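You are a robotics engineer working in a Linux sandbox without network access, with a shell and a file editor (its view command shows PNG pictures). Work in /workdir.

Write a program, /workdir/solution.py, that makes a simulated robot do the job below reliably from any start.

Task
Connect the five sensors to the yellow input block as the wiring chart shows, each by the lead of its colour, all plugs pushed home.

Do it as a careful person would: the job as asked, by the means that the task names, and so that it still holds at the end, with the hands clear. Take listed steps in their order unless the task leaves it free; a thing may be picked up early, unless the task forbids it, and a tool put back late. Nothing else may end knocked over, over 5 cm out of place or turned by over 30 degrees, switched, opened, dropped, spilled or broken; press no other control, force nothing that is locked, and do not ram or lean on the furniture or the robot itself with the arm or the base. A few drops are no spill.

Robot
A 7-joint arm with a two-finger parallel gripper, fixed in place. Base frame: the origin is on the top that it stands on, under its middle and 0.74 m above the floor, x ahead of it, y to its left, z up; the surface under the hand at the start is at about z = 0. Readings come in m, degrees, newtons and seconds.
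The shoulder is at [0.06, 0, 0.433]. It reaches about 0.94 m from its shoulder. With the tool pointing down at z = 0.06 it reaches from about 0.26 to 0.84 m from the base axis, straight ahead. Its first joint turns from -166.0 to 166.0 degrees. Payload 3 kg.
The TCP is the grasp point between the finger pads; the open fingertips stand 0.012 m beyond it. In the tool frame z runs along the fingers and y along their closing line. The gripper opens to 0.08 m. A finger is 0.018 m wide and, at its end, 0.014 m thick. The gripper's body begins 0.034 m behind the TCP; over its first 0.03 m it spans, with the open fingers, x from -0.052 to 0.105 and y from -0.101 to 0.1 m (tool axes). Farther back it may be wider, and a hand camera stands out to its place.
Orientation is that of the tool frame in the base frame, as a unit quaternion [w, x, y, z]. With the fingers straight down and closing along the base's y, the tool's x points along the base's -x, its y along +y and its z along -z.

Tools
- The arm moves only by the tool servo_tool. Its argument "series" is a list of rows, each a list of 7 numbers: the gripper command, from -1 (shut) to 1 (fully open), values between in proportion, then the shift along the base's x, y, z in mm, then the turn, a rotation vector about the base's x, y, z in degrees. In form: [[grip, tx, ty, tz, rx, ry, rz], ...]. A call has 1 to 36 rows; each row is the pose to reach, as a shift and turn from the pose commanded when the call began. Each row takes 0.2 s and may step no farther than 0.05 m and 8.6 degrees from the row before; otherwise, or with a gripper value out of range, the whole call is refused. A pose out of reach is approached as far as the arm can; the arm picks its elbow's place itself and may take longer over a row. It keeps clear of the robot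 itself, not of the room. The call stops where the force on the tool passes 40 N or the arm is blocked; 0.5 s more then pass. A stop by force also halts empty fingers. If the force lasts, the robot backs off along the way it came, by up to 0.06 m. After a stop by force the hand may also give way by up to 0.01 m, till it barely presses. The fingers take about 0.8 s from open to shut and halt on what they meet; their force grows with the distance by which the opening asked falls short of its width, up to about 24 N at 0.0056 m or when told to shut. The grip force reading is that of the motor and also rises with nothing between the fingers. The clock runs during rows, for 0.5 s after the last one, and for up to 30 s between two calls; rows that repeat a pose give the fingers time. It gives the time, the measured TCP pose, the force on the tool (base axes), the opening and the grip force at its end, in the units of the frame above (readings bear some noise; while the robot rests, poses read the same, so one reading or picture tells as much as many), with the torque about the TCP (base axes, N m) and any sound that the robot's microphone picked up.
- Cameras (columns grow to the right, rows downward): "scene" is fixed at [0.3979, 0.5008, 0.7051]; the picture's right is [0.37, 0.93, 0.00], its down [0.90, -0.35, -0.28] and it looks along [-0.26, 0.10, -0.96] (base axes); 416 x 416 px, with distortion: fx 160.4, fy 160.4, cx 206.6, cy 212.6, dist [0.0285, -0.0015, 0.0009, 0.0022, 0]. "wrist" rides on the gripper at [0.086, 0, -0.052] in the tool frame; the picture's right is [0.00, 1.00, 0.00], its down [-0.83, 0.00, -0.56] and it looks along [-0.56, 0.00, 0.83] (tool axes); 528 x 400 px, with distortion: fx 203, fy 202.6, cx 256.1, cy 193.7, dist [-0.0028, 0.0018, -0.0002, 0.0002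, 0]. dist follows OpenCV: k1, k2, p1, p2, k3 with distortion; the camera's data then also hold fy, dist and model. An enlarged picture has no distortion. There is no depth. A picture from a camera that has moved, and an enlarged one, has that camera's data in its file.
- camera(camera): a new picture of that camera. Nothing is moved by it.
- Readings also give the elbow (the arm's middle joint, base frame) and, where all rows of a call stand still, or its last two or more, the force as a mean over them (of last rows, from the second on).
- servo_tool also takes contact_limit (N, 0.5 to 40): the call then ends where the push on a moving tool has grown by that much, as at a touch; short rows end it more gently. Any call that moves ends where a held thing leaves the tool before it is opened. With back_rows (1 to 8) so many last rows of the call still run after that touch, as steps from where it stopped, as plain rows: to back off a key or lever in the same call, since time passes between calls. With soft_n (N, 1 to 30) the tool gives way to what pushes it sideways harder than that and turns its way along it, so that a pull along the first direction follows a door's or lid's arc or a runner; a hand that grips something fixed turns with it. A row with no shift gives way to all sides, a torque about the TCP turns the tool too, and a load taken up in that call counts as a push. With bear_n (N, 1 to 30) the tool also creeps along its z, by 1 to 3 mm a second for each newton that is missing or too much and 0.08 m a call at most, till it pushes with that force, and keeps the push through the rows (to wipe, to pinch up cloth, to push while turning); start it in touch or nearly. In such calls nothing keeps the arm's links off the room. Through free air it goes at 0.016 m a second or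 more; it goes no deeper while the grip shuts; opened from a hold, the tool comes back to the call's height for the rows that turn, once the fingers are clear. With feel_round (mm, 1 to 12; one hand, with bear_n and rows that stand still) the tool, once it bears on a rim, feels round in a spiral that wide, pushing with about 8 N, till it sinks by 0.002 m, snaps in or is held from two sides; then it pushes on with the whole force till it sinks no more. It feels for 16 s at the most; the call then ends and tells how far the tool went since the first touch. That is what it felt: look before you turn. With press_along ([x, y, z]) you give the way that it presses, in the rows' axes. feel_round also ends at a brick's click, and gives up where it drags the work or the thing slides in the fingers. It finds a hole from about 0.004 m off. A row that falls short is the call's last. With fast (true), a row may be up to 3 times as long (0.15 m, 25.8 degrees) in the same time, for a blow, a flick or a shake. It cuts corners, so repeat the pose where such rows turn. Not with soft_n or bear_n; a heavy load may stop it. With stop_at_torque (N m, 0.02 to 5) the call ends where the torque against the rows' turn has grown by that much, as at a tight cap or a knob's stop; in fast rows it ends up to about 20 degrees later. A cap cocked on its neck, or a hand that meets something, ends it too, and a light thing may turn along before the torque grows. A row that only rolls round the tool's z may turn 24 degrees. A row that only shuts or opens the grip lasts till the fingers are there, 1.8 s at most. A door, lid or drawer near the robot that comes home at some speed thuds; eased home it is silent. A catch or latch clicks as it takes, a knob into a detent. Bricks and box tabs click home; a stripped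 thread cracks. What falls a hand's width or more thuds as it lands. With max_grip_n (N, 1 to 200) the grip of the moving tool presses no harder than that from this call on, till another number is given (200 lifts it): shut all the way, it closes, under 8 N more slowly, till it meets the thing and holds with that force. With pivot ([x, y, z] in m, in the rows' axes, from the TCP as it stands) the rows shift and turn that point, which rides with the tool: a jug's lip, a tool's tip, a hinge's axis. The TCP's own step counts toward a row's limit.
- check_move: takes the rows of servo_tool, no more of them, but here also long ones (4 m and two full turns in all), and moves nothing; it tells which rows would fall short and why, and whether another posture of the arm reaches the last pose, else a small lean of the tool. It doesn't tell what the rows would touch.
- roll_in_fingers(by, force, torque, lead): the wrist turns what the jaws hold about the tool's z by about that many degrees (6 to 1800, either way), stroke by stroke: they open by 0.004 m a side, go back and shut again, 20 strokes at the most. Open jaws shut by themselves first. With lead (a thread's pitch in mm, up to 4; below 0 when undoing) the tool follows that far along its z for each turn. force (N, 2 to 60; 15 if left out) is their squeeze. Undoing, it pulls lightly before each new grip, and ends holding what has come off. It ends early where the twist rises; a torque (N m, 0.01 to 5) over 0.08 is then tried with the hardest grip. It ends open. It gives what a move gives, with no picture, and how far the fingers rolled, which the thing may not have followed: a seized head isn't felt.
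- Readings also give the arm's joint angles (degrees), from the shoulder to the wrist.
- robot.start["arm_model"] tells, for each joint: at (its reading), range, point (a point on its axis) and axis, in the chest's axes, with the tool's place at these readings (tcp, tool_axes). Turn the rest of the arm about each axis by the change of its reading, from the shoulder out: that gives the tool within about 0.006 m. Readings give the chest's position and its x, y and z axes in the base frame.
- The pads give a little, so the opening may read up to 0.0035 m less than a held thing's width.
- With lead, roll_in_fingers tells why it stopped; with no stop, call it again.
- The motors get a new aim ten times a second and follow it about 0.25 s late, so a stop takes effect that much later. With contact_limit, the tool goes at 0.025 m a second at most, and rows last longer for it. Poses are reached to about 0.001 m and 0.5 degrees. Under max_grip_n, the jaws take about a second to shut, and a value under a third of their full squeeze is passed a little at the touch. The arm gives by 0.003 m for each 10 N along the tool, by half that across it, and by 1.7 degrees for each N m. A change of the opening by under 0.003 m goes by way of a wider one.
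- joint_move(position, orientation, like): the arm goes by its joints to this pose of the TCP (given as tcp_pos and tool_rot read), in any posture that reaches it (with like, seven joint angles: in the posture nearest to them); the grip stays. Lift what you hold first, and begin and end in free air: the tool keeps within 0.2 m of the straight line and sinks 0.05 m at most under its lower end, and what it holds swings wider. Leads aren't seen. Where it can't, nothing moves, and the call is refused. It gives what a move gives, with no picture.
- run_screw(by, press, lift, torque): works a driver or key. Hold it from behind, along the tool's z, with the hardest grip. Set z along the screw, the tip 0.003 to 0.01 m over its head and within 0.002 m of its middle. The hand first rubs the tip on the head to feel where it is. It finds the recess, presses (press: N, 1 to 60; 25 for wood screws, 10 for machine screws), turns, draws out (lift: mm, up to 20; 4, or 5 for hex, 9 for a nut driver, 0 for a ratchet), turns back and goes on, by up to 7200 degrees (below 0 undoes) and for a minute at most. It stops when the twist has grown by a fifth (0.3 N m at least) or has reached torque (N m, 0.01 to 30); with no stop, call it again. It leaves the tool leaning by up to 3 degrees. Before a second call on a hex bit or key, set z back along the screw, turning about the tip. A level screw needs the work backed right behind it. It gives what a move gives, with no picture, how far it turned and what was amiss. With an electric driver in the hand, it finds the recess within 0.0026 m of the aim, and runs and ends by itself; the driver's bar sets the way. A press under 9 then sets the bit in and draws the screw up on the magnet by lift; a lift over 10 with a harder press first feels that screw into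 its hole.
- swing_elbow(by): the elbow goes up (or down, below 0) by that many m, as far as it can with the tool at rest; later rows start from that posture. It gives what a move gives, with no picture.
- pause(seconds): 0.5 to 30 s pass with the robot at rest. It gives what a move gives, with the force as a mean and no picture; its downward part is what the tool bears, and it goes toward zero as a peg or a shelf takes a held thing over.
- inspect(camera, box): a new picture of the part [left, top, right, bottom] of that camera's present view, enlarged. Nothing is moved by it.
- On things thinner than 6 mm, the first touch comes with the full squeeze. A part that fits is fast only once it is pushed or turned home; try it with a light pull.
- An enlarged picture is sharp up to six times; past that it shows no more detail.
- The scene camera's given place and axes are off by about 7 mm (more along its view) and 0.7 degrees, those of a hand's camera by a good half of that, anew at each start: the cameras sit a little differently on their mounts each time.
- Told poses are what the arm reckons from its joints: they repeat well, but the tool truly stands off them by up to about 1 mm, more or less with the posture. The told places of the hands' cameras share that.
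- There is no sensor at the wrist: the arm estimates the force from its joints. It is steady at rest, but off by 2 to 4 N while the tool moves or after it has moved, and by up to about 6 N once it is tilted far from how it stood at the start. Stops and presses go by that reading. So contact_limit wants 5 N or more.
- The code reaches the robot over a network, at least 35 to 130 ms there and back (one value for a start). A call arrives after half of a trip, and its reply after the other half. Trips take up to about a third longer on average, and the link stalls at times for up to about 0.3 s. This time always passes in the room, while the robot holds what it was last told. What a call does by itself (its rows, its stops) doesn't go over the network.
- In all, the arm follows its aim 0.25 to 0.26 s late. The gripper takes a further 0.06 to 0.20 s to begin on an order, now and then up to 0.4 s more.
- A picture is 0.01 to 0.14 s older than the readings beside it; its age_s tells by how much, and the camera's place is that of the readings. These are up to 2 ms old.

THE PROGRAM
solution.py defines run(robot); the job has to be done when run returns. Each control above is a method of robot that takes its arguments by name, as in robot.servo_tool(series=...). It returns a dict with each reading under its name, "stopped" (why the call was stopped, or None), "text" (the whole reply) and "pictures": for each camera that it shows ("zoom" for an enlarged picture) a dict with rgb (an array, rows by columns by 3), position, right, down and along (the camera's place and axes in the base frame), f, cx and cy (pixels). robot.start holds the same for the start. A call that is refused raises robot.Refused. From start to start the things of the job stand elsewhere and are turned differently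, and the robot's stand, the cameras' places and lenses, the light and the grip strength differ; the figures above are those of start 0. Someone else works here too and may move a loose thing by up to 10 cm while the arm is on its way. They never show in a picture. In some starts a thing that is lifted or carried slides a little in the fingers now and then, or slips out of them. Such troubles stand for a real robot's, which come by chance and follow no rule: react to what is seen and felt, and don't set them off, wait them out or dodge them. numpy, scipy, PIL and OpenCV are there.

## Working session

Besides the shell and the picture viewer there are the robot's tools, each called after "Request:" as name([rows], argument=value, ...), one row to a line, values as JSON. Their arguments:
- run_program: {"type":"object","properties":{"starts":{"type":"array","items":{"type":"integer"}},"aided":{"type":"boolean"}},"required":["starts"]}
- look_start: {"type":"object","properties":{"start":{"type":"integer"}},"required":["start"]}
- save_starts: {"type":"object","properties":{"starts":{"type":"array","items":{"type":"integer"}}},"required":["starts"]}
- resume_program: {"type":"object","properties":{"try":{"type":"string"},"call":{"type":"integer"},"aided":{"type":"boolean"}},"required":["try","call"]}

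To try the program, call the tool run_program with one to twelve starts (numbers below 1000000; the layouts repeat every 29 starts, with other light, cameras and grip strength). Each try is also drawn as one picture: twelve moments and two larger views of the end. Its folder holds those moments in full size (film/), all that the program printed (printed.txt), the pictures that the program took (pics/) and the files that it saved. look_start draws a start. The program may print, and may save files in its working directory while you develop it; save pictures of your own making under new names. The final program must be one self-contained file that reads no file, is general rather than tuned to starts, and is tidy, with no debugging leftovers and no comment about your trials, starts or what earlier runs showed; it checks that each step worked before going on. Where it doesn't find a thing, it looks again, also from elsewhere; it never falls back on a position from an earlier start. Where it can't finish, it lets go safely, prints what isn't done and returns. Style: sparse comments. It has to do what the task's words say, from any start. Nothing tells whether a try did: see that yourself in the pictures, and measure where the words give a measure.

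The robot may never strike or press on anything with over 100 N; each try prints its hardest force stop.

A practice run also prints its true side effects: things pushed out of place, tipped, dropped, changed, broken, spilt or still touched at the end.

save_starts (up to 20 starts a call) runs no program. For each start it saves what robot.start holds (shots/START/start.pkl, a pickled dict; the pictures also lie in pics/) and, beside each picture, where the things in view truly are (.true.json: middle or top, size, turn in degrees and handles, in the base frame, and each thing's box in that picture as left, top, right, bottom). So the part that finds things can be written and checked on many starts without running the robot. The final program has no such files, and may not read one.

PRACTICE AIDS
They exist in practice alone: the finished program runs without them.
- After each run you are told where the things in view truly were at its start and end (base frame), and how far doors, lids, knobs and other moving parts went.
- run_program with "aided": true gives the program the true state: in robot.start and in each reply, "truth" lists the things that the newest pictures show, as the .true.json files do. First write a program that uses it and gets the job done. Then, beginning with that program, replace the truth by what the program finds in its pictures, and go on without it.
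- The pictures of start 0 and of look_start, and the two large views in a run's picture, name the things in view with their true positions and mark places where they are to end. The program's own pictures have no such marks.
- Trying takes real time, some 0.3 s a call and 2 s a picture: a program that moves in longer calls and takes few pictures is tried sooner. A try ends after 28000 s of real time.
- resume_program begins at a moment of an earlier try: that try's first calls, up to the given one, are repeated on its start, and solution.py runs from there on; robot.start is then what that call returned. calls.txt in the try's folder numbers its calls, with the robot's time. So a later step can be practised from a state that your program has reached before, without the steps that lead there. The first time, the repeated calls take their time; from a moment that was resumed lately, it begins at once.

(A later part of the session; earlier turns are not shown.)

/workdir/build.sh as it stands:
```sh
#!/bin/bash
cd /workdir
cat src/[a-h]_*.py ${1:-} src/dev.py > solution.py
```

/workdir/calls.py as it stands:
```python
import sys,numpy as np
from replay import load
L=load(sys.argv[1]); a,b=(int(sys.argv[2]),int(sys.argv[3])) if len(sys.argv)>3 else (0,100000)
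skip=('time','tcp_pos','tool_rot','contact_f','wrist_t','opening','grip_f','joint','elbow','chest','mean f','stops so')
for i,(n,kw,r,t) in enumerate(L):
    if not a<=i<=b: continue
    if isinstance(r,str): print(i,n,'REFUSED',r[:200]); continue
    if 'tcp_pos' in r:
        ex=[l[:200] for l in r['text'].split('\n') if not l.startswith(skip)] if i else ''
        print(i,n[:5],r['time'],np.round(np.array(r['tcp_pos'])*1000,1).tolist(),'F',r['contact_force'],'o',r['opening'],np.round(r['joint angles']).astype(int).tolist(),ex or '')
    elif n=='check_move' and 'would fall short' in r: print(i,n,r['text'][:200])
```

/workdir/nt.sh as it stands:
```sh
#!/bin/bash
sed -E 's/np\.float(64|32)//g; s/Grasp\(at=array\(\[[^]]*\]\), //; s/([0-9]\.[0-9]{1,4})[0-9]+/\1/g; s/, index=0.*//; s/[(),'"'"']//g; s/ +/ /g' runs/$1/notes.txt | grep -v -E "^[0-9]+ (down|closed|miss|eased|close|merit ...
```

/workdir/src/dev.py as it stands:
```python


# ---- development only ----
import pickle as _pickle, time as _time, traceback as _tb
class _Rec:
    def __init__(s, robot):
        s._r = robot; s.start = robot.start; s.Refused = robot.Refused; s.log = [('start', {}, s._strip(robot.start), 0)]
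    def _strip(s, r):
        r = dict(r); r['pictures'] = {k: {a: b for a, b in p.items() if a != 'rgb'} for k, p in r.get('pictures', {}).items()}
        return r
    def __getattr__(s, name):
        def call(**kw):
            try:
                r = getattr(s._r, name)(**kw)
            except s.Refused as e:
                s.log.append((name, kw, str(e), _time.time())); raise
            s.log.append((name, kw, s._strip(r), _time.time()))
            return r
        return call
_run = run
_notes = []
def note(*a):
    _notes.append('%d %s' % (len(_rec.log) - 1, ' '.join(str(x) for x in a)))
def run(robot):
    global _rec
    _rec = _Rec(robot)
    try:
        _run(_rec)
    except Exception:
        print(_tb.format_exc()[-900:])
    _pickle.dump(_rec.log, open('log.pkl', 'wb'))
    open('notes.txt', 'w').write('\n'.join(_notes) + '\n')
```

```bash
cd /workdir && for r in 017_start5 017_start16 017_start2; do echo == $r; ./nt.sh $r 170; done
```

```text
== 017_start5
24 look [r [] [107 106 2 66 112 7] o [] [-110 145 10 -69 138 10] y [] [-154 186 -22 -193 170 -23] b [] [240 79 -24 201 62 -25] w [] [-21 71 -8 21 77 -8]]
25 pick blue [240. 79.] -24 angle=-14.3167 opening=0.02 merit=3.0000 tilt=0 shift=-0.00
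30 hang [175. 200.] spot [207. 200.]
37 pushed [] [ 0. 3. -0.3] [-0.4 -8.4 -1. ] 0.010
38 bore [snap] [ 0. -1.9 -0.2] [ 0.5 -23.7 4.8]
47 look [r [] [110 106 0] o [] [-110 146 9 -69 139 10] y [] [-154 186 -22 -193 170 -23] b [2] [87 105 -64] w [] [-21 72 -8 21 78 -8]]
48 drag blue index 6 [ 39. 129.] -58 to [115. 178.]
62 look [r [] [110 106 -1 65 112 7] o [] [-110 145 9] y [] [-155 186 -23 -193 169 -23] b [2] [158 164 -79] w [] [-21 71 -9 21 77 -8]]
63 pick blue [158. 164.] -79 angle=-79.3400 opening=0.02 merit=4.0000 tilt=0 shift=-0.00
72 pushed [] [ 0.1 3.5 -0.1] [-4. -8.6 1. ] 0.010
73 bore [snap] [ 0.2 -1.7 0. ] [ -6. -24.3 4.1]
82 look [r [] [110 106 -1 65 112 7] o [] [-110 145 10 -69 138 10] y [] [-155 186 -22 -193 169 -23] w [] [-21 71 -9 21 77 -8]]
83 pick yellow [-155. 186.] -22 angle=-22.3210 opening=0.02 merit=4.0000 tilt=0 shift=-0.00
88 hang [-216. 243.] spot [193. 163.]
89 failed None 0.010
95 repose [32.8 35.5 -11.7 151.0 131.5 9.2 -175.6] True [0.8 -21.7 -0.5 147.0 -24.1 57.6 -75.9]
100 look [r [] [110 106 0 66 112 7] o [] [-110 145 10 -69 139 10] y [] [-154 183 -17 -192 169 -17] w [] [21 77 -8 -21 72 -8]]
101 pick orange [-110. 145.] 10 angle=9.7235 opening=0.02 merit=4.0000 tilt=0 shift=-0.00
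106 hang [-70. 243.] spot [297. 200.]
113 pushed [] [0.1 4.5 0.1] [ -1.4 -10.2 2.8] 0.010
114 bore [snap] [0.2 0.3 0.3] [ -3.1 -23. 3.9]
123 look [r [] [110 106 -1 66 112 7] o [4] [180 197 -92] y [] [-192 169 -17 -154 183 -17] w [] [-21 72 -8 21 77 -8]]
124 pick orange [180. 197.] -92 angle=-91.8468 opening=0.02 merit=4.0000 tilt=0 shift=-0.00
133 pushed [] [ 0.3 3.5 -0.1] [-1.7 -7.1 2.8] 0.010
134 bore [snap] [ 0.5 -2. -0. ] [ -6.2 -25.2 6.2]
143 look [r [] [66 112 7 110 106 -2] y [] [-193 170 -17 -154 183 -17] w [] [21 78 -8 -21 72 -8]]
144 pick yellow [-193. 170.] -17 angle=-17.3045 opening=0.02 merit=4.0000 tilt=0 shift=-0.00
149 hang [-205. 243.] spot [193. 163.]
150 failed None 0.010
156 repose [-105.9 -42.9 146.7 160.2 127.6 28.3 -154.7] True [0.2 -21.8 0.0 147.3 -24.1 57.2 -76.1]
161 look [r [] [65 112 7 110 105 -2] y [] [-193 167 -23 -155 182 -22] w [] [21 77 -8 -21 71 -8]]
162 pick yellow [-193. 167.] -23 angle=-23.3432 opening=0.02 merit=4.0000 tilt=0 shift=-0.00
167 hang [-217. 243.] spot [193. 163.]
168 failed None 0.010
174 repose [-109.3 -41.5 149.0 159.6 129.2 25.8 -151.5] True [0.0 -21.9 0.2 147.3 -23.9 57.1 -76.3]
179 look [r [] [66 112 7 110 105 -2] y [] [-155 181 -27 -197 164 -28] w [] [21 77 -8 -21 71 -9]]
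180 drag red index 36 [113. 303.] -64 to [114. 423.]
194 look [r [] [65 242 -3 125 228 3] y [] [-156 181 -27 -197 164 -28] w [] [21 77 -8 -21 71 -7]]
195 pick red [ 65. 242.] -3 angle=-2.6486 opening=0.02 merit=4.0000 tilt=0 shift=-0.00
200 hang [ 68. 243.] spot [315. 204.]
207 pushed [] [ 0.1 4.7 -0.4] [ -3.5 -12. 1.6] 0.010
208 bore [snap] [ 0.2 0.7 -0.2] [ -3.7 -25.7 4.2]
217 look [r [6] [280 194 -91] y [] [-155 182 -27 -197 164 -28] w [] [20 78 -8 -21 72 -5]]
218 pick red [280. 194.] -91 angle=-90.7664 opening=0.02 merit=4.0000 tilt=0 shift=-0.00
228 pushed [] [0.4 1.7 0.6] [ 0.9 -9.9 1.4] 0.010
229 bore [snap] [-0.5 -2.3 0.9] [ -2.4 -22.2 9.8]
238 look [y [] [-155 181 -27 -197 164 -28] w [] [-20 71 -2]]
239 pick yellow [-155. 181.] -27 angle=-27.3916 opening=0.02 merit=4.0000 tilt=0 shift=-0.00
244 hang [-227. 243.] spot [167. 200.]
245 failed None 0.010
251 repose [-24.6 35.7 10.6 150.4 -132.9 8.2 55.1] True [0.4 -21.9 -0.2 147.2 -24.0 57.3 -76.2]
256 look [y [] [-154 180 -21 -196 163 -20] w [] [-20 70 -6]]
257 pick yellow [-154. 180.] -21 angle=-20.5635 opening=0.02 merit=4.0000 tilt=0 shift=-0.00
262 hang [-212. 243.] spot [167. 200.]
263 failed None 0.010
269 repose [32.9 35.5 -10.9 150.5 132.3 8.3 -177.0] True [0.4 -21.9 0.0 147.3 -24.2 57.2 -75.7]
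274 look [y [] [-195 162 -13 -153 178 -15] w [] [-21 71 -4]]
275 pick yellow [-195. 162.] -13 angle=-13.0068 opening=0.02 merit=4.0000 tilt=0 shift=-0.00
280 hang [-203. 242.] spot [167. 200.]
281 failed None 0.010
287 repose [-104.6 -42.6 147.0 160.3 127.9 28.1 -157.6] True [0.3 -21.8 0.0 147.2 -24.0 57.3 -76.2]
292 look [y [] [-194 162 -22 -154 178 -20] w [] [-21 71 -5]]
293 pick yellow [-194. 162.] -22 angle=-21.7087 opening=0.02 merit=4.0000 tilt=0 shift=-0.00
298 hang [-215. 243.] spot [167. 200.]
299 failed None 0.010
305 repose [-107.4 -41.6 148.8 159.7 128.6 26.0 -150.7] True [0.1 -21.8 0.1 147.2 -23.9 57.2 -76.2]
310 look [y [] [-154 177 -27 -193 161 -28] w [] [-21 71 -5]]
311 drag white index 38 [-27. 271.] 84 to [-31. 406.]
325 look [y [] [-154 177 -27 -193 161 -28] w [] [13 217 -2 -51 212 -6]]
326 pick white [ 13. 217.] -2 angle=-2.0906 opening=0.02 merit=4.0000 tilt=0 shift=-0.00
331 hang [-27. 243.] spot [252. 200.]
338 pushed [] [ 0.4 2.7 -0.1] [-1.9 -8.9 3.8] 0.010
339 bore [snap] [0. 0.7 0.1] [ -1.7 -23.1 4.6]
348 look [y [] [-193 161 -28 -154 177 -27] w [3] [209 218 -111]]
349 pick white [209. 218.] -111 angle=-110.6407 opening=0.02 merit=4.0000 tilt=0 shift=-0.00
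358 pushed [] [ 0.1 3. -0.3] [ -1.2 -10.3 2.8] 0.010
359 bore [snap] [ 0.5 -1.7 -0.2] [ -2.2 -25.4 6.4]
368 look [y [] [-193 161 -28 -154 177 -27]]
369 pick yellow [-193. 161.] -28 angle=-28.2742 opening=0.02 merit=4.0000 tilt=0 shift=-0.00
374 hang [-225. 243.] spot [167. 200.]
375 failed None 0.010
381 repose [-108.6 -41.0 149.6 159.4 128.2 25.0 -144.7] True [0.1 -21.9 0.1 147.3 -23.9 57.0 -76.5]
386 look [y [] [-193 158 -34 -155 177 -32]]
387 pick yellow [-193. 158.] -34 angle=-33.6795 opening=0.02 merit=4.0000 tilt=0 shift=-0.00
392 hang [-234. 242.] spot [167. 200.]
393 failed None 0.010
399 repose [-109.6 -40.7 150.5 159.1 129.2 24.4 -139.9] True [-0.1 -22.1 0.3 147.4 -24.0 56.9 -76.4]
404 look [y [] [-155 177 -36 -193 157 -38]]
405 pick yellow [-155. 177.] -36 angle=-35.8046 opening=0.02 merit=4.0000 tilt=0 shift=-0.00
410 hang [-240. 243.] spot [167. 200.]
411 failed None 0.010
420 look [y [] [-193 156 -32 -156 175 -29]]
421 pick yellow [-193. 156.] -32 angle=-31.5616 opening=0.02 merit=4.0000 tilt=0 shift=-0.00
426 hang [-228. 243.] spot [167. 200.]
427 failed None 0.010
433 repose [43.3 35.3 -12.7 154.5 139.7 11.8 -165.5] True [0.6 -21.8 -0.2 147.2 -24.1 57.5 -76.1]
438 look [y [] [-157 174 -36 -192 155 -40]]
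== 017_start16
24 look [r [] [99 73 -13 64 65 -9] o [] [-100 66 -18 -140 52 -19] y [] [-108 189 -11 -151 180 -12] b [] [223 68 18 183 82 18] w [] [11 90 9 -22 92 15]]
25 pick blue [223. 68.] 18 angle=17.6430 opening=0.02 merit=4.0000 tilt=0 shift=-0.00
30 hang [236. 200.] spot [207. 200.]
37 pushed [] [-0.4 4.1 -0.4] [ 7.6 -7.8 0.8] 0.010
38 bore [snap] [-0.2 -0.2 -0.2] [ 16.7 -18.2 2.6]
47 look [r [] [97 73 -12 64 65 -6] o [] [-101 66 -18] y [] [-108 190 -11 -152 180 -12] b [2] [14 187 -114] w [] [10 90 10 -22 92 14]]
48 drag blue index 6 [-36. 166.] 71 to [-107. 189.]
62 look [r [] [97 72 -12 65 65 -6] o [] [-101 66 -18 -138 52 -14] y [] [-151 180 -12 -107 190 -11] b [2] [-59 208 -120] w [] [11 90 10 -22 92 15]]
63 pick blue [-59. 208.] -120 angle=-119.9725 opening=0.02 merit=4.0000 tilt=0 shift=-0.00
72 pushed [] [-0. 5.5 1.2] [ 6.6 -9.1 1. ] 0.010
73 bore [snap] [-0.4 0.5 0.3] [ 14.2 -19.1 1. ]
82 look [r [] [97 73 -12] o [] [-101 66 -18 -141 52 -17] y [] [-152 180 -12 -107 190 -11] w [] [-22 92 15 10 91 10]]
83 pick yellow [-107. 190.] -11 angle=-11.1775 opening=0.02 merit=2.6630 tilt=0 shift=-0.00
88 hang [-151. 243.] spot [167. 200.]
95 pushed [] [-0.3 2.5 0. ] [ 6.1 -5.4 -0.6] 0.010
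96 bore [snap] [-0.5 0.9 0.2] [ 17.4 -16.7 3.2]
105 look [r [] [97 73 -12] o [] [-141 52 -18 -101 67 -18] y [1] [9 200 -106] w [] [-22 93 14 10 91 11]]
106 drag yellow index 2 [-24. 191.] 77 to [-96. 170.]
120 look [r [] [97 73 -12] o [] [-103 70 -38 -145 53 -46] y [1] [-66 177 -113] w [] [-22 92 14 10 91 10]]
121 pick yellow [-66. 177.] -113 angle=-113.1185 opening=0.02 merit=4.0000 tilt=0 shift=-0.00
130 pushed [] [-0.1 3. 0.1] [ 6.9 -6.9 -0.2] 0.010
131 bore [snap] [-0.2 1.1 0.4] [ 14.4 -17.7 2.3]
140 look [r [] [97 73 -12] o [] [-146 53 -45] w [] [10 90 10 -22 93 14]]
141 drag red index 28 [ 71. 235.] -6 to [ 81. 339.]
155 look [r [] [94 177 -2 56 160 -5] o [] [-144 53 -45 -103 71 -37] w [] [12 95 15 -22 93 14]]
156 pick red [ 94. 177.] -2 angle=-1.8863 opening=0.02 merit=4.0000 tilt=0 shift=-0.00
161 hang [ 62. 243.] spot [127. 200.]
169 pushed [] [-0.2 2.4 -0.3] [ 4. -5.1 0.7] 0.010
170 bore [snap] [-0.7 0.9 -0.1] [ 17.5 -15.7 0.7]
179 look [r [0] [50 239 -113] o [] [-145 53 -44 -103 70 -40] w [] [10 93 20 -24 94 19]]
180 drag red index 12 [-25. 202.] 48 to [-128. 181.]
194 look [r [0] [-62 280 -160] o [] [-144 53 -43] w [] [10 92 20 -24 94 18]]
195 pick red [-62. 280.] -160 angle=-159.5017 opening=0.02 merit=4.0000 tilt=0 shift=-0.00
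205 pushed [] [0.1 4.6 0.1] [ 4.9 -6.7 1.3] 0.010
206 bore [snap] [ 0.2 -0.5 0. ] [ 13.5 -21.5 4.2]
215 look [o [] [-145 52 -46 -120 49 -37] w [] [-24 94 17 10 92 20]]
216 drag white index 38 [ 35. 286.] 86 to [ 43. 346.]
230 look [o [] [-145 52 -46] w [] [33 152 16 -17 157 8]]
231 pick white [ 33. 152.] 16 angle=16.1907 opening=0.02 merit=4.0000 tilt=0 shift=-0.00
236 hang [ 30. 243.] spot [252. 200.]
243 pushed [] [-0.5 4.3 -0.2] [ 6.6 -8.5 0.1] 0.010
244 bore [snap] [-0.7 0. -0.5] [ 15.4 -19. 0.7]
250 repose [-58.8 -43.2 141.3 137.8 77.5 26.2 -120.5] True [18.9 -10.8 24.5 135.9 -19.0 54.8 -80.5]
255 look [o [] [-145 52 -45] b [2] [] w [3] [197 212 -106]]
256 pick white [197. 212.] -106 angle=-106.1294 opening=0.02 merit=4.0000 tilt=0 shift=-0.00
265 pushed [] [-0.2 3.7 0.2] [ 6.1 -6.8 -1.2] 0.010
266 bore [snap] [ 0. -1.1 -0.1] [ 15.8 -19.1 2.1]
275 look [o [] [-145 52 -46]]
276 drag orange index 40 [-214. 212.] -60 to [-274. 349.]
287 repose [-9.2 35.4 3.1 147.4 -141.1 3.4 59.8] True [21.0 -10.6 22.6 135.7 -19.7 55.2 -80.0]
292 look [o [] [-180 188 -26 -233 176 -29]]
293 pick orange [-180. 188.] -26 angle=-26.2999 opening=0.02 merit=4.0000 tilt=0 shift=-0.00
298 hang [-257. 243.] spot [261. 201.]
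299 failed None 0.010
305 repose [24.1 35.9 5.1 145.8 -119.9 3.3 40.3] True [19.3 -10.8 24.2 135.8 -19.4 54.8 -80.6]
310 look [o [] [-233 174 -21 -179 188 -19]]
316 pick orange [-179. 188.] -19 angle=-19.4512 opening=0.02 merit=4.0000 tilt=0 shift=-0.00
321 hang [-243. 243.] spot [261. 201.]
322 failed None 0.010
328 repose [23.8 36.0 5.4 145.6 -119.9 3.3 33.6] True [18.1 -10.8 25.3 135.6 -18.8 55.0 -81.1]
333 look [o [] [-178 187 -16 -233 173 -16]]
334 pick orange [-178. 187.] -16 angle=-15.9946 opening=0.02 merit=4.0000 tilt=0 shift=-0.00
339 hang [-235. 243.] spot [261. 201.]
340 failed None 0.010
346 repose [29.3 35.9 1.4 144.6 -120.8 1.2 32.8] True [19.5 -10.9 23.9 135.9 -19.1 54.8 -80.8]
351 look [o [] [-175 186 -9 -231 172 -8]]
352 pick orange [-175. 186.] -9 angle=-9.2775 opening=0.02 merit=4.0000 tilt=0 shift=-0.00
357 hang [-223. 243.] spot [261. 201.]
358 failed None 0.010
364 repose [29.8 36.2 1.1 144.1 -121.1 0.7 27.0] True [19.3 -11.0 24.1 136.0 -19.0 54.7 -80.9]
369 look [o [] [-229 172 -2 -173 185 -4]]
372 pick orange [-229. 172.] -2 angle=8.1578 opening=0.02 merit=2.2540 tilt=0 shift=-0.00
375 not grasped 0.027 40.5
380 repose [15.0 29.0 13.9 156.1 -121.4 8.1 6.3] True [20.1 -10.8 23.4 135.9 -19.3 54.9 -80.7]
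385 look [o [] [-230 172 -2 -174 185 -5]]
390 pick orange [-230. 172.] -2 angle=18.1877 opening=0.02 merit=-0.3919 tilt=0 shift=-0.00
395 hang [-214. 243.] spot [261. 201.]
396 failed None 0.010
402 repose [21.7 35.2 10.2 150.8 -133.8 8.6 12.1] True [21.2 -10.6 22.3 135.8 -19.5 54.9 -80.3]
407 look [o [] [-172 180 -2 -227 173 -1]]
408 pick orange [-172. 180.] -2 angle=-2.0268 opening=0.02 merit=4.0000 tilt=0 shift=-0.00
413 hang [-208. 242.] spot [261. 201.]
414 failed None 0.010
420 repose [31.7 36.2 0.4 143.8 -120.3 0.4 20.1] True [19.0 -10.9 24.4 136.0 -19.1 54.6 -80.8]
425 look [o [] [-171 180 4 -225 171 6]]
426 pick orange [-171. 180.] 4 angle=3.7218 opening=0.02 merit=4.0000 tilt=0 shift=-0.00
431 hang [-197. 243.] spot [261. 201.]
432 failed None 0.010
438 repose [32.7 36.1 -0.5 143.6 -119.4 -0.2 15.0] True [18.9 -10.9 24.6 135.9 -19.1 54.7 -80.9]
443 look [o [] [-225 168 8 -168 179 6]]
446 pick orange [-225. 168.] 8 angle=17.5502 opening=0.02 merit=2.1000 tilt=0 shift=-0.00
451 hang [-193. 242.] spot [261. 201.]
452 failed None 0.010
458 repose [23.1 35.5 9.4 150.0 -132.2 7.6 11.4] True [20.0 -10.8 23.5 135.9 -19.4 54.9 -80.3]
463 look [o [] [-169 176 0 -225 169 1]]
464 pick orange [-169. 176.] 0 angle=-0.0054 opening=0.02 merit=4.0000 tilt=0 shift=-0.00
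469 hang [-203. 243.] spot [261. 201.]
470 failed None 0.010
476 repose [34.1 36.4 -1.1 143.3 -118.3 -0.6 17.5] True [19.6 -10.8 23.8 135.8 -19.2 54.9 -80.7]
481 look [o [] [-223 168 8 -168 175 4]]
== 017_start2
26 look [r [] [57 86 4 98 83 4] o [] [-64 134 21 -104 149 18] y [] [-205 139 18 -165 127 18] b [] [146 108 6 188 103 7] w [] [-6 138 12 34 136 -11]]
27 pick blue [146. 108.] 6 angle=6.3855 opening=0.02 merit=4.0000 tilt=0 shift=-0.00
32 hang [180. 219.] spot [207. 200.]
39 pushed [] [-0.3 3.7 0.5] [ 5.7 -9.6 5.4] 0.010
40 bore [snap] [-0.3 -0.7 0.6] [ 14.5 -19.2 7.1]
49 look [r [] [56 86 4 98 83 5] o [] [-64 134 22 -106 151 19] y [] [-204 139 18 -164 126 18] b [2] [98 247 -118] w [] [34 136 -11 -6 137 11]]
50 drag blue index 28 [-57. 217.] -82 to [-175. 195.]
64 look [r [] [56 86 5 98 83 4] o [] [-64 135 22 -107 150 19] y [] [-193 111 -13 -212 121 -21] b [2] [-13 214 -99] w [] [16 142 -38 -25 129 -14]]
65 drag blue index 6 [-66. 207.] 86 to [109. 167.]
79 look [r [] [98 83 4 56 86 4] o [] [-64 135 22 -106 150 19] y [] [-193 111 -11 -211 121 -22] b [2] [160 168 -95] w [] [-25 127 2 15 141 -30]]
80 pick blue [160. 168.] -95 angle=-94.9761 opening=0.02 merit=4.0000 tilt=0 shift=-0.00
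89 pushed [] [-0.3 3.3 -0. ] [ 3.3 -6.9 1.8] 0.010
90 bore [snap] [ 0.1 -2. 0.1] [ 12.6 -21.4 4.8]
99 look [r [] [56 86 5] o [] [-64 135 21 -107 150 19] y [] [-193 110 -11 -212 120 -21] w [] [-25 127 1 15 140 -30]]
100 pick orange [-107. 150.] 19 angle=19.3641 opening=0.02 merit=4.0000 tilt=0 shift=-0.00
105 hang [-49. 242.] spot [261. 201.]
112 pushed [] [-0.2 3.5 -0. ] [ 5.3 -9.4 3.1] 0.010
113 bore [snap] [-0. -0.5 0.3] [ 13.9 -18.5 4. ]
122 look [r [] [56 87 4 98 83 4] o [4] [206 189 -94] y [] [-193 111 -11 -211 121 -22] w [] [-17 138 7 9 140 -21]]
123 pick orange [206. 189.] -94 angle=-94.4127 opening=0.02 merit=4.0000 tilt=0 shift=-0.00
132 pushed [] [-0.3 3.6 -0. ] [ 5.6 -4.6 1.7] 0.010
133 bore [snap] [ 0. -1.9 -0. ] [ 12.5 -23.4 5.8]
142 look [r [] [56 87 4] y [] [-193 111 -12 -211 121 -21] w [] [-17 139 8 9 140 -21]]
144 drag yellow index 10 [-205. 184.] -7 to [-170. 212.]
155 repose [17.2 35.9 7.5 146.0 -113.0 4.7 8.9] True [19.2 -11.0 24.2 136.1 -19.1 54.6 -80.7]
160 look [r [] [57 86 4] y [] [-166 135 -1 -210 119 -8] w [] [-17 138 8 9 140 -22]]
161 pick yellow [-166. 135.] -1 angle=-0.8582 opening=0.02 merit=4.0000 tilt=0 shift=-0.00
166 hang [-200. 241.] spot [193. 163.]
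167 failed None 0.010
173 repose [43.5 36.6 -2.7 142.7 -115.9 -1.6 23.6] True [16.7 -11.3 26.7 136.2 -18.4 54.4 -81.5]
178 look [r [] [56 86 4] y [] [-209 122 3 -164 133 5] w [] [-17 138 8 9 140 -21]]
183 pick yellow [-209. 122.] 3 angle=23.3272 opening=0.02 merit=-0.6594 tilt=15 shift=-0.00
188 hang [-185. 241.] spot [193. 163.]
189 failed None 0.010
195 repose [24.7 42.4 10.1 140.3 -139.1 -8.2 14.1] True [20.3 -10.8 23.3 136.1 -19.8 54.7 -80.3]
200 look [r [] [57 86 4] y [] [-162 129 12 -210 122 5] w [] [-17 138 8 9 140 -22]]
201 pick yellow [-162. 129.] 12 angle=12.3830 opening=0.02 merit=4.0000 tilt=0 shift=-0.00
206 hang [-176. 239.] spot [193. 163.]
207 failed None 0.010
213 repose [50.5 37.6 -7.3 140.3 -119.6 -4.9 17.6] True [19.1 -10.9 24.4 135.9 -19.1 54.8 -80.7]
218 look [r [] [56 87 4] y [] [-208 124 16 -159 125 17] w [] [-18 138 8 9 141 -21]]
221 pick yellow [-208. 124.] 16 angle=26.2808 opening=0.02 merit=2.0000 tilt=15 shift=-0.00
226 hang [-158. 236.] spot [193. 163.]
233 pushed [] [-0.1 3.4 -0.6] [ 0.5 3.5 -4.4] 0.010
234 bore [snap] [-0.1 -2.8 -0. ] [ 16. -19.6 -2.9]
240 repose [-46.6 -39.9 134.6 150.4 109.3 38.9 -146.4] True [19.5 -10.8 23.8 135.9 -18.9 55.0 -80.6]
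245 look [r [] [57 86 4 98 83 -2] y [1] [87 174 -85] w [] [-17 138 8 9 141 -22]]
246 drag yellow index 20 [-36. 185.] 108 to [-200. 109.]
257 repose [31.2 36.1 12.4 148.2 -117.3 8.2 -84.9] True [19.1 -10.8 24.3 135.8 -19.3 55.1 -80.6]
262 look [r [] [56 86 4 97 83 -2] y [1] [-83 118 -76] w [] [-17 137 6]]
273 drag white index 30 [ -8. 309.] -11 to [ -4. 399.]
287 look [r [] [56 86 4 97 83 -2] y [1] [-83 118 -77] w [] [-14 228 7 2 223 -7]]
297 drag red index 40 [ 98. 277.] -49 to [166. 410.]
311 look [r [] [84 235 13 144 223 18] y [1] [-84 120 -76] w [] [-14 229 7 2 223 -7]]
320 pick red [ 84. 235.] 13 angle=13.3677 opening=0.02 merit=4.0000 tilt=0 shift=-0.00
325 hang [137. 243.] spot [258. 206.]
332 pushed [] [0. 5.1 0.2] [ 6.1 -9.6 2.6] 0.010
333 bore [snap] [0. 0.9 0.1] [ 12.3 -22.3 5.1]
342 look [r [6] [248 208 -115] y [1] [-84 118 -77] w [] [-15 229 7 2 222 -7]]
343 pick red [248. 208.] -115 angle=-114.8522 opening=0.02 merit=4.0000 tilt=0 shift=-0.00
353 pushed [] [-0. 2.4 0.6] [ 5.8 -8.7 1.1] 0.010
354 bore [snap] [-0.3 -2. 0.8] [ 10. -21.6 0.5]
363 look [y [1] [-83 118 -76] w [] [-14 229 7 2 223 -7]]
372 drag white index 6 [ -8. 282.] 7 to [-49. 265.]
386 look [y [1] [-83 117 -77] w [] [-48 208 9 -63 206 11]]
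395 drag white index 16 [-25. 309.] 24 to [-47. 330.]
409 look [y [1] [-83 117 -77] w [] [-51 223 9 -65 214 5]]
418 drag white index 14 [-64. 307.] -7 to [-38. 322.]
432 look [y [1] [-83 117 -77] w [] [-50 224 12 -63 232 9]]
```

```bash
cd /workdir && python3 looks.py 017_start5 24 47 123 217 348 438 && cat draw.py | head -40
```

```text
import numpy as np, cv2
PAL=np.array([[0,0,0],[120,90,120],[60,110,90],[230,40,40],[250,140,30],[240,230,40],[50,100,255],[255,255,255]],np.uint8)
def draw(S,plan,plugs=(),paths=(),k=1,photo=False,marks=()):
    im=PAL[plan.labels] if not photo else (np.clip(plan.ratio*[0.42,0.56,0.5],0,1)*255).astype(np.uint8)
    im=cv2.resize(im,None,fx=k,fy=k,interpolation=cv2.INTER_NEAREST if k>=1 else cv2.INTER_AREA)
    px=lambda p:np.round(((np.asarray(p)-plan.corner)/plan.cell+0.5)*k).astype(np.int32)
    for p in plugs:
        c=S.placed(np.array([[-.014,-.006],[.014,-.006],[.024,0],[.014,.006],[-.014,.006]]),p.at,p.angle)
        cv2.polylines(im,[px(c)],True,(255,0,255),1)
    for p in paths:
        if p is not None: cv2.polylines(im,[px(p)],False,(0,0,0),1)
    for m in marks: cv2.polylines(im,[px(m)],False,(0,255,255),1)
    return im
```

View /workdir/tmp/a.png

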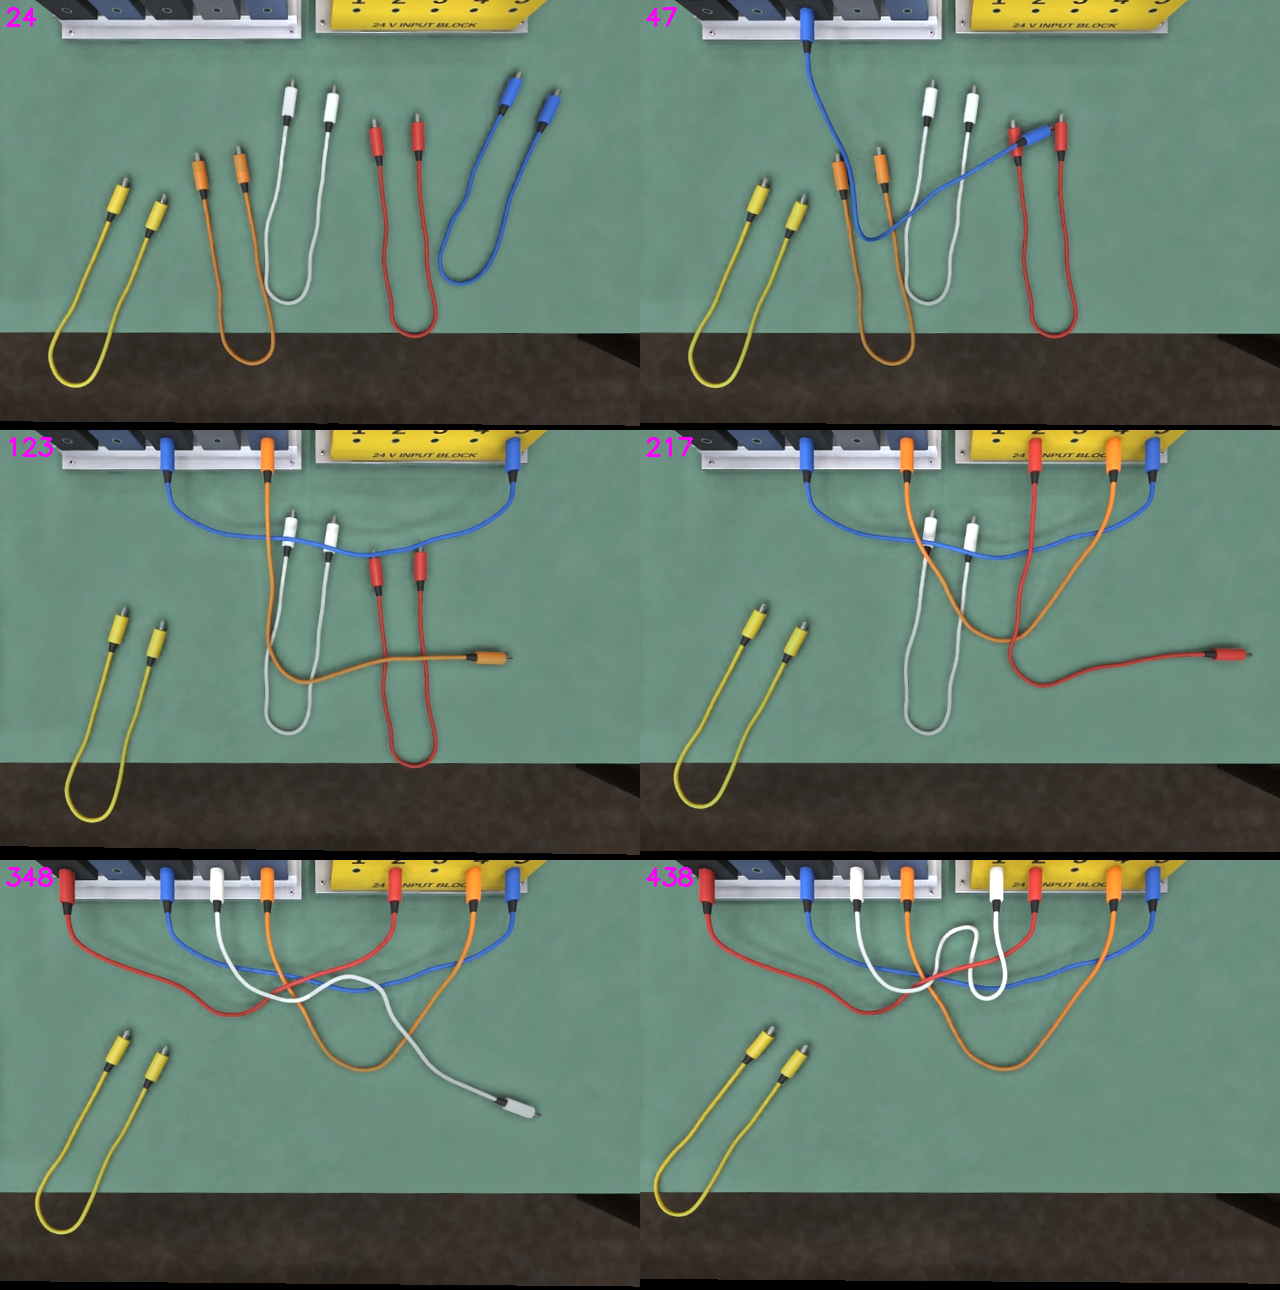

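```bash
cd /workdir && cat chartmove.py | head -30; cat replay.py; cat tmp/seat.py | head -50; ./nt.sh 017_start21 150 | head -60
```

```text
import sys
from looks import *
for run in sys.argv[1:]:
    L=load(run); c=calib(run); f=S.Frame(c['origin'],c['yaw']); ref=None; out=[]; last=0
    for i in [int(l.split()[0]) for l in open(f'runs/{run}/notes.txt') if ' look ' in l]:
        u,z=np.meshgrid(np.arange(-0.2,-0.06,0.0005),np.arange(0.12,0.03,-0.0005))
        g=view(run,L,i-3,c).sample(f.point(u,-0.09-0.2*z,z))[0].mean(-1)
        if ref is None: ref=g
        s=np.hypot(*cv2.phaseCorrelate(ref.copy(),g.copy(),cv2.createHanningWindow(g.shape[::-1],cv2.CV_32F))[0])/2
        if abs(s-last)>1.2: out.append((i,round(s,1))); last=s
    print(run,out)
import glob,pickle,cv2,numpy as np,importlib,sys
class End(BaseException): pass
def load(run):
    L=pickle.load(open(f'runs/{run}/log.pkl','rb'))
    return L
def withpics(run,L,i):
    r=L[i][2]
    if isinstance(r,str): return r
    r=dict(r); pics={}
    for k,p in r['pictures'].items():
        p=dict(p)
        files=sorted(glob.glob(f'runs/{run}/pics/*_{k}.png'),key=lambda f:int(f.split('/')[-1].split('_')[0]))
        n=sum(1 for e in L[i:] if not isinstance(e[2],str) and k in e[2]['pictures'])
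        p['rgb']=cv2.imread(files[-n] if k=='zoom' else files[0])[...,::-1].copy(); pics[k]=p
    r['pictures']=pics
    return r
class Replay:
    class Refused(Exception): pass
    def __init__(s,run,stop=None):
        s.run=run; s.L=load(run); s.i=0; s.start=withpics(run,s.L,0); s.stop=stop
    def __getattr__(s,name):
        def call(**kw):
            s.i+=1
            if s.i>=len(s.L) or (s.stop and s.i>s.stop): raise End()
            if s.L[s.i][0]!=name: print('diverged at',s.i,name,s.L[s.i][0]); raise End()
            r=withpics(s.run,s.L,s.i)
            if isinstance(r,str): raise s.Refused(r)
            return r
        return call
def pics(run):
    L=load(run)
    return [(i,withpics(run,L,i)['pictures']['zoom']) for i in range(len(L)) if L[i][0]=='inspect']
def sheet(ims,path='tmp/a.png',n=4,w=None,h=None):
    w=w or max(a.shape[1] for a in ims); h=h or max(a.shape[0] for a in ims)
    out=[]
    for a in ims:
        if a.dtype!=np.uint8: a=(np.clip(a,0,1)*255).astype(np.uint8)
        if a.ndim==2: a=np.dstack([a]*3)
        k=min(w/a.shape[1],h/a.shape[0])
        if k<1: a=cv2.resize(a,None,fx=k,fy=k,interpolation=cv2.INTER_AREA)
        im=np.zeros((h,w,3),np.uint8); a=a[:h,:w]; im[:a.shape[0],:a.shape[1]]=a; out.append(im)
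    n=min(n,len(out))
    while len(out)%n: out.append(out[0]*0)
    cv2.imwrite(path,np.vstack([np.hstack(out[i:i+n]) for i in range(0,len(out),n)])[...,::-1])
def label(im,t):
    im=np.ascontiguousarray(im); cv2.putText(im,str(t),(5,25),0,0.8,(255,0,255) if im.dtype==np.uint8 else (1,0,1),2); return im
if __name__=='__main__':
    P=pics(sys.argv[1]); a,b=(int(sys.argv[2]),int(sys.argv[3])) if len(sys.argv)>3 else (0,10000)
    sheet([label(p['rgb'][::-1,::-1],i) for i,p in P if a<=i<=b],w=396,h=300,n=5)
import sys; sys.path.insert(0,'.')
from looks import *
W={'red':(0,6),'orange':(4,8),'yellow':(1,7),'blue':(2,9),'white':(3,5)}
ims=[]
for run in sys.argv[1:]:
    L=load(run); c=calib(run); f=S.Frame(c['origin'],c['yaw'])
    i=[int(l.split()[0]) for l in open(f'runs/{run}/notes.txt') if ' look ' in l][-1]
    vs=[view(run,L,k,c) for k in (i-3,i-1)]
    row=[]
    for k in range(10):
        u,d=np.meshgrid(np.arange(-0.012,0.012,0.00025)+c['us'][k],np.arange(-0.004,0.05,0.00025))
        im=(np.clip(vs[k>=5].sample(f.point(u,d,0.047))[0]*c['gain'],0,1)*255).astype(np.uint8)
        im[128,:12]=(255,0,255); im[168,:12]=(255,0,255); im[:3,48]=(255,0,255)
        row.append(im)
    ims.append(np.hstack(row))
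sheet(ims,n=1)
24 look [r [] [39 84 -8 80 90 -8] o [] [-100 87 -26 -119 91 3] y [] [-173 102 10 -202 101 8] b [] [163 102 -19 202 115 -19] w [] [-48 74 2 -6 73 2]]
25 pick blue [163. 102.] -19 angle=-19.2026 opening=0.02 merit=4.0000 tilt=0 shift=-0.00
30 hang [144. 217.] spot [207. 200.]
37 pushed [] [-0.8 4.1 0.3] [ 7.3 -6.4 3.6] 0.010
38 bore [snap] [-0.6 -4.3 -0.7] [ 12.6 -12.3 4.8]
47 look [r [] [39 85 -8 80 90 -8] o [] [-100 87 -26 -116 88 26] y [] [-173 102 10 -202 101 8] b [2] [135 158 -84] w [] [-6 74 1 -48 74 2]]
48 pick blue [135. 158.] -84 angle=-84.3547 opening=0.02 merit=4.0000 tilt=0 shift=-0.00
57 pushed [] [-0.3 3.9 0.6] [ 2. -7.2 3.8] 0.010
58 bore [snap] [-0.5 -6.9 -0.6] [ 8.8 -16.5 3.2]
67 look [r [] [39 84 -8 81 90 -8] o [] [-100 87 -26 -118 91 3] y [] [-172 102 10 -202 101 8] w [] [-6 73 1 -48 74 1]]
68 drag red index 32 [ 55. 271.] -29 to [ 45. 346.]
82 look [r [] [31 164 -9 81 166 -8] o [] [-100 87 -26 -118 91 2] y [] [-173 102 10 -202 100 8] w [] [-6 73 4 -48 74 1]]
83 pick red [ 81. 166.] -8 angle=-8.0193 opening=0.02 merit=4.0000 tilt=0 shift=-0.00
88 hang [ 39. 243.] spot [117. 200.]
96 pushed [] [-0.3 3. 0.3] [ 6.8 -4.8 0.4] 0.010
97 bore [snap] [-0.7 -0.6 0. ] [ 15.9 -16.8 2.5]
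106 look [r [0] [91 199 -108] o [] [-100 87 -25 -119 128 175] y [] [-202 101 9] w [] [-48 74 1 -6 73 3]]
107 pick red [ 91. 199.] -108 angle=-108.0401 opening=0.02 merit=4.0000 tilt=0 shift=-0.00
116 pushed [] [ 0.3 3.5 -0.3] [ 3.9 -5.9 2. ] 0.010
117 bore [snap] [ 0. -6.6 -0.9] [ 12.9 -16.4 3.1]
126 look [o [] [-99 87 -26] y [] [-202 100 8 -172 102 11] w [] [-48 73 1 -6 72 3]]
128 drag yellow index 8 [-193. 164.] 7 to [-205. 223.]
139 repose [19.2 35.5 4.7 146.7 -132.9 3.5 13.9] True [19.3 -10.9 23.9 136.0 -18.9 54.8 -80.8]
144 look [o [] [-99 87 -25 -118 128 177] y [] [-171 110 10 -219 152 7] w [] [-6 72 1 -48 73 1]]
147 pick yellow [-219. 152.] 7 angle=16.8069 opening=0.02 merit=2.7586 tilt=0 shift=-0.00
152 hang [-164. 240.] spot [162. 200.]
153 failed None 0.010
159 repose [34.1 35.5 4.7 147.6 -136.3 4.2 23.5] True [20.0 -10.7 23.3 135.8 -19.3 55.2 -80.8]
164 look [o [] [-99 87 -25 -119 127 174] y [] [-221 147 10 -171 117 8] w [] [-6 72 2 -48 73 2]]
167 pick yellow [-221. 147.] 10 angle=19.9501 opening=0.02 merit=2.6868 tilt=0 shift=-0.00
172 hang [-168. 243.] spot [162. 200.]
173 failed None 0.010
179 repose [33.4 35.4 5.7 148.3 -134.1 5.0 18.0] True [22.6 -10.5 20.8 135.8 -20.2 55.2 -79.8]
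184 look [o [] [-101 88 -25 -121 128 174] y [] [-224 145 10 -171 121 9] w [] [-6 72 0 -48 73 2]]
189 pick yellow [-224. 145.] 10 angle=29.8933 opening=0.02 merit=0.3193 tilt=0 shift=-0.00
194 hang [-171. 243.] spot [162. 200.]
195 failed None 0.010
201 repose [31.6 35.5 7.5 149.0 -132.3 6.3 6.0] True [19.9 -10.7 23.5 135.8 -19.3 55.1 -80.5]
206 look [o [] [-100 88 -26 -118 90 1] y [] [-170 122 10 -228 140 10] w [] [-6 72 3 -48 73 1]]
207 drag orange index 18 [-119. 204.] -6 to [-60. 308.]
221 look [o [] [-71 185 -7 -86 202 19] y [] [-170 122 10 -227 140 11] w [] [-5 71 2 -48 73 1]]
222 pick yellow [-170. 122.] 10 angle=9.6333 opening=0.02 merit=4.0000 tilt=0 shift=-0.00
227 hang [-173. 242.] spot [162. 200.]
234 pushed [] [-0.2 1.7 0.5] [ 2.8 -3. 2.7] 0.010
235 bore [snap] [-0.6 -8.2 0.5] [ 12.7 -16.3 4. ]
241 repose [-45.1 -39.8 140.9 147.9 91.5 23.6 -123.6] True [19.2 -10.6 24.1 135.6 -19.1 55.3 -80.7]
246 look [o [] [-71 186 -7 -86 203 19] y [1] [-10 211 -117] w [] [-6 71 1 -48 73 1]]
247 pick yellow [-10. 211.] -117 angle=-96.8431 opening=0.02 merit=-1.6410 tilt=0 shift=-0.00
249 no room from close
254 look [o [] [-71 186 -6 -86 203 18] y [1] [-10 211 -118] w [] [-6 72 1 -48 73 1]]
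255 drag yellow index 16 [-109. 185.] 87 to [-239. 221.]
266 repose [9.3 35.5 10.8 151.6 -137.1 8.8 -65.9] True [21.0 -10.7 22.4 135.8 -19.6 55.0 -80.5]
271 look [o [] [-168 220 53 -159 196 38] y [1] [-136 231 -139] w [] [-6 72 1 -48 73 1]]
282 drag white index 40 [-33. 269.] 60 to [-46. 358.]
296 look [o [] [-168 220 53 -159 195 37] y [1] [-136 231 -139] w [] [-5 167 -1 -60 165 -5]]
307 pick white [ -5. 167.] -1 angle=-0.8429 opening=0.02 merit=4.0000 tilt=0 shift=-0.00
312 hang [-37. 243.] spot [252. 200.]
319 pushed [] [-0.4 4.1 -0. ] [ 5.2 -6.7 0.8] 0.010
320 bore [snap] [-0.1 -5.5 -0.2] [ 9.7 -14.4 2.6]
329 look [o [] [-168 221 53 -159 196 36] y [1] [-136 232 -139] w [3] [211 221 -111]]
```

```bash
cd /workdir && ./build.sh; python3 chartmove.py 017_start21 017_start18 017_start2 017_start16; python3 calls.py 017_start21 136 160 | cut -c1-220
```

```text
017_start21 [(47, np.float64(2.0)), (67, np.float64(5.1)), (106, np.float64(1.6)), (126, np.float64(5.0)), (144, np.float64(1.7)), (164, np.float64(4.5)), (206, np.float64(3.1)), (271, np.float64(1.5)), (329, np.float64(4.6)), (374, np.float64(7.6)), (389, np.float64(2.6)), (409, np.float64(4.4)), (422, np.float64(6.2)), (437, np.float64(2.9)), (512, np.float64(4.2))]
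017_start18 [(47, np.float64(1.6)), (62, np.float64(4.7)), (82, np.float64(1.8)), (196, np.float64(3.2)), (214, np.float64(1.2)), (247, np.float64(4.0)), (270, np.float64(0.9)), (290, np.float64(2.2)), (338, np.float64(0.7)), (361, np.float64(2.8)), (399, np.float64(1.1))]
017_start2 [(49, np.float64(1.9)), (99, np.float64(0.3)), (142, np.float64(32.2)), (160, np.float64(2.2)), (218, np.float64(0.4)), (245, np.float64(2.0)), (311, np.float64(4.6)), (342, np.float64(0.4)), (363, np.float64(8.1)), (386, np.float64(11.0)), (409, np.float64(8.7)), (432, np.float64(11.1))]
017_start16 [(47, np.float64(4.1)), (82, np.float64(1.3)), (105, np.float64(3.4)), (120, np.float64(1.8)), (194, np.float64(4.2)), (215, np.float64(2.2)), (275, np.float64(0.9)), (351, np.float64(3.2)), (425, np.float64(1.0)), (463, np.float64(2.3)), (481, np.float64(3.6))]
136 servo 175.5 [269.8, 168.3, 49.3] F [0.2, 0.7, -0.1] o 0.0304 [19, 36, 5, 147, -133, 4, 14] 
137 servo 176.5 [270.0, 169.2, 49.0] F [0.1, 0.4, 0.0] o 0.0452 [19, 36, 5, 147, -133, 4, 14] 
138 servo 180.3 [435.1, 293.7, 400.9] F [0.0, 1.6, 0.6] o 0.0452 [0, -14, 43, 136, -13, 54, -85] 
139 joint 181.7 [436.0, 292.5, 400.1] F [-0.2, 0.5, 1.0] o 0.0452 [19, -11, 24, 136, -19, 55, -81] 
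140 servo 183.7 [342.1, 387.5, 306.5] F [0.2, 1.4, 1.5] o 0.0304 [26, 2, 34, 136, -27, 51, -56] 
145 check_move would fall short: row 2, 3 (row 2: the arm would meet the robot's body; short by 0.043 m and 0.0 degrees; no clear posture reaches the last pose from here; it does with the tool turned by [-12.0, 9.0,
146 check_move would fall short: row 2, 3 (row 2: the arm would meet the robot's body; short by 0.044 m and 0.0 degrees; no clear posture reaches the last pose from here; it does with the tool turned by [-20.0, 22.0
148 servo 189.0 [213.8, 208.1, 74.8] F [-0.3, 1.9, 1.5] o 0.0285 [22, 30, 12, 154, -119, 7, 1] 
150 servo 190.4 [214.0, 207.9, 25.5] F [-1.2, 1.0, 0.7] o 0.0285 [18, 41, 16, 148, -129, 14, 8] 
151 servo 192.0 [214.8, 206.5, 13.8] F [-1.4, 1.2, 0.8] o 0.0285 [17, 44, 16, 147, -130, 15, 9] 
152 servo 193.2 [214.8, 206.5, 13.8] F [-1.4, 1.1, 1.0] o 0.0109 [17, 44, 16, 147, -130, 15, 9] 
153 servo 196.7 [281.8, 202.7, 249.9] F [0.5, -0.2, 0.2] o 0.0109 [97, 10, -60, 143, -163, -33, 54] ['out of reach, approached as far as the arm can: row 12 (row 12: joint 5, 6 at its end (1 is at the shoulder); short by
154 servo 199.4 [214.5, 207.2, 25.3] F [-0.2, 0.8, 1.4] o 0.0109 [32, 40, 7, 145, -139, 7, 25] 
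155 servo 200.4 [214.7, 207.2, 25.4] F [0.0, 0.6, 1.4] o 0.03 [32, 40, 7, 145, -139, 7, 25] 
156 servo 201.4 [214.6, 207.0, 48.0] F [-1.3, 0.3, 0.3] o 0.03 [34, 36, 5, 148, -136, 4, 24] 
157 servo 202.4 [214.5, 207.0, 47.8] F [-1.4, 0.2, 0.3] o 0.0449 [34, 36, 5, 148, -136, 4, 24] 
158 servo 204.7 [304.9, 242.2, 240.8] F [0.1, 0.7, 0.5] o 0.0449 [101, 21, -58, 135, -163, -33, 67] ['out of reach, approached as far as the arm can: row 6 (row 6: joint 5, 6 at its end (1 is at the shoulder); short by 0
159 joint 209.0 [436.0, 292.9, 400.0] F [0.5, 1.4, 2.1] o 0.0449 [20, -11, 23, 136, -19, 55, -81] 
160 servo 210.9 [342.6, 387.5, 306.6] F [-0.6, 1.6, 0.6] o 0.03 [26, 2, 33, 136, -27, 51, -56] 
```

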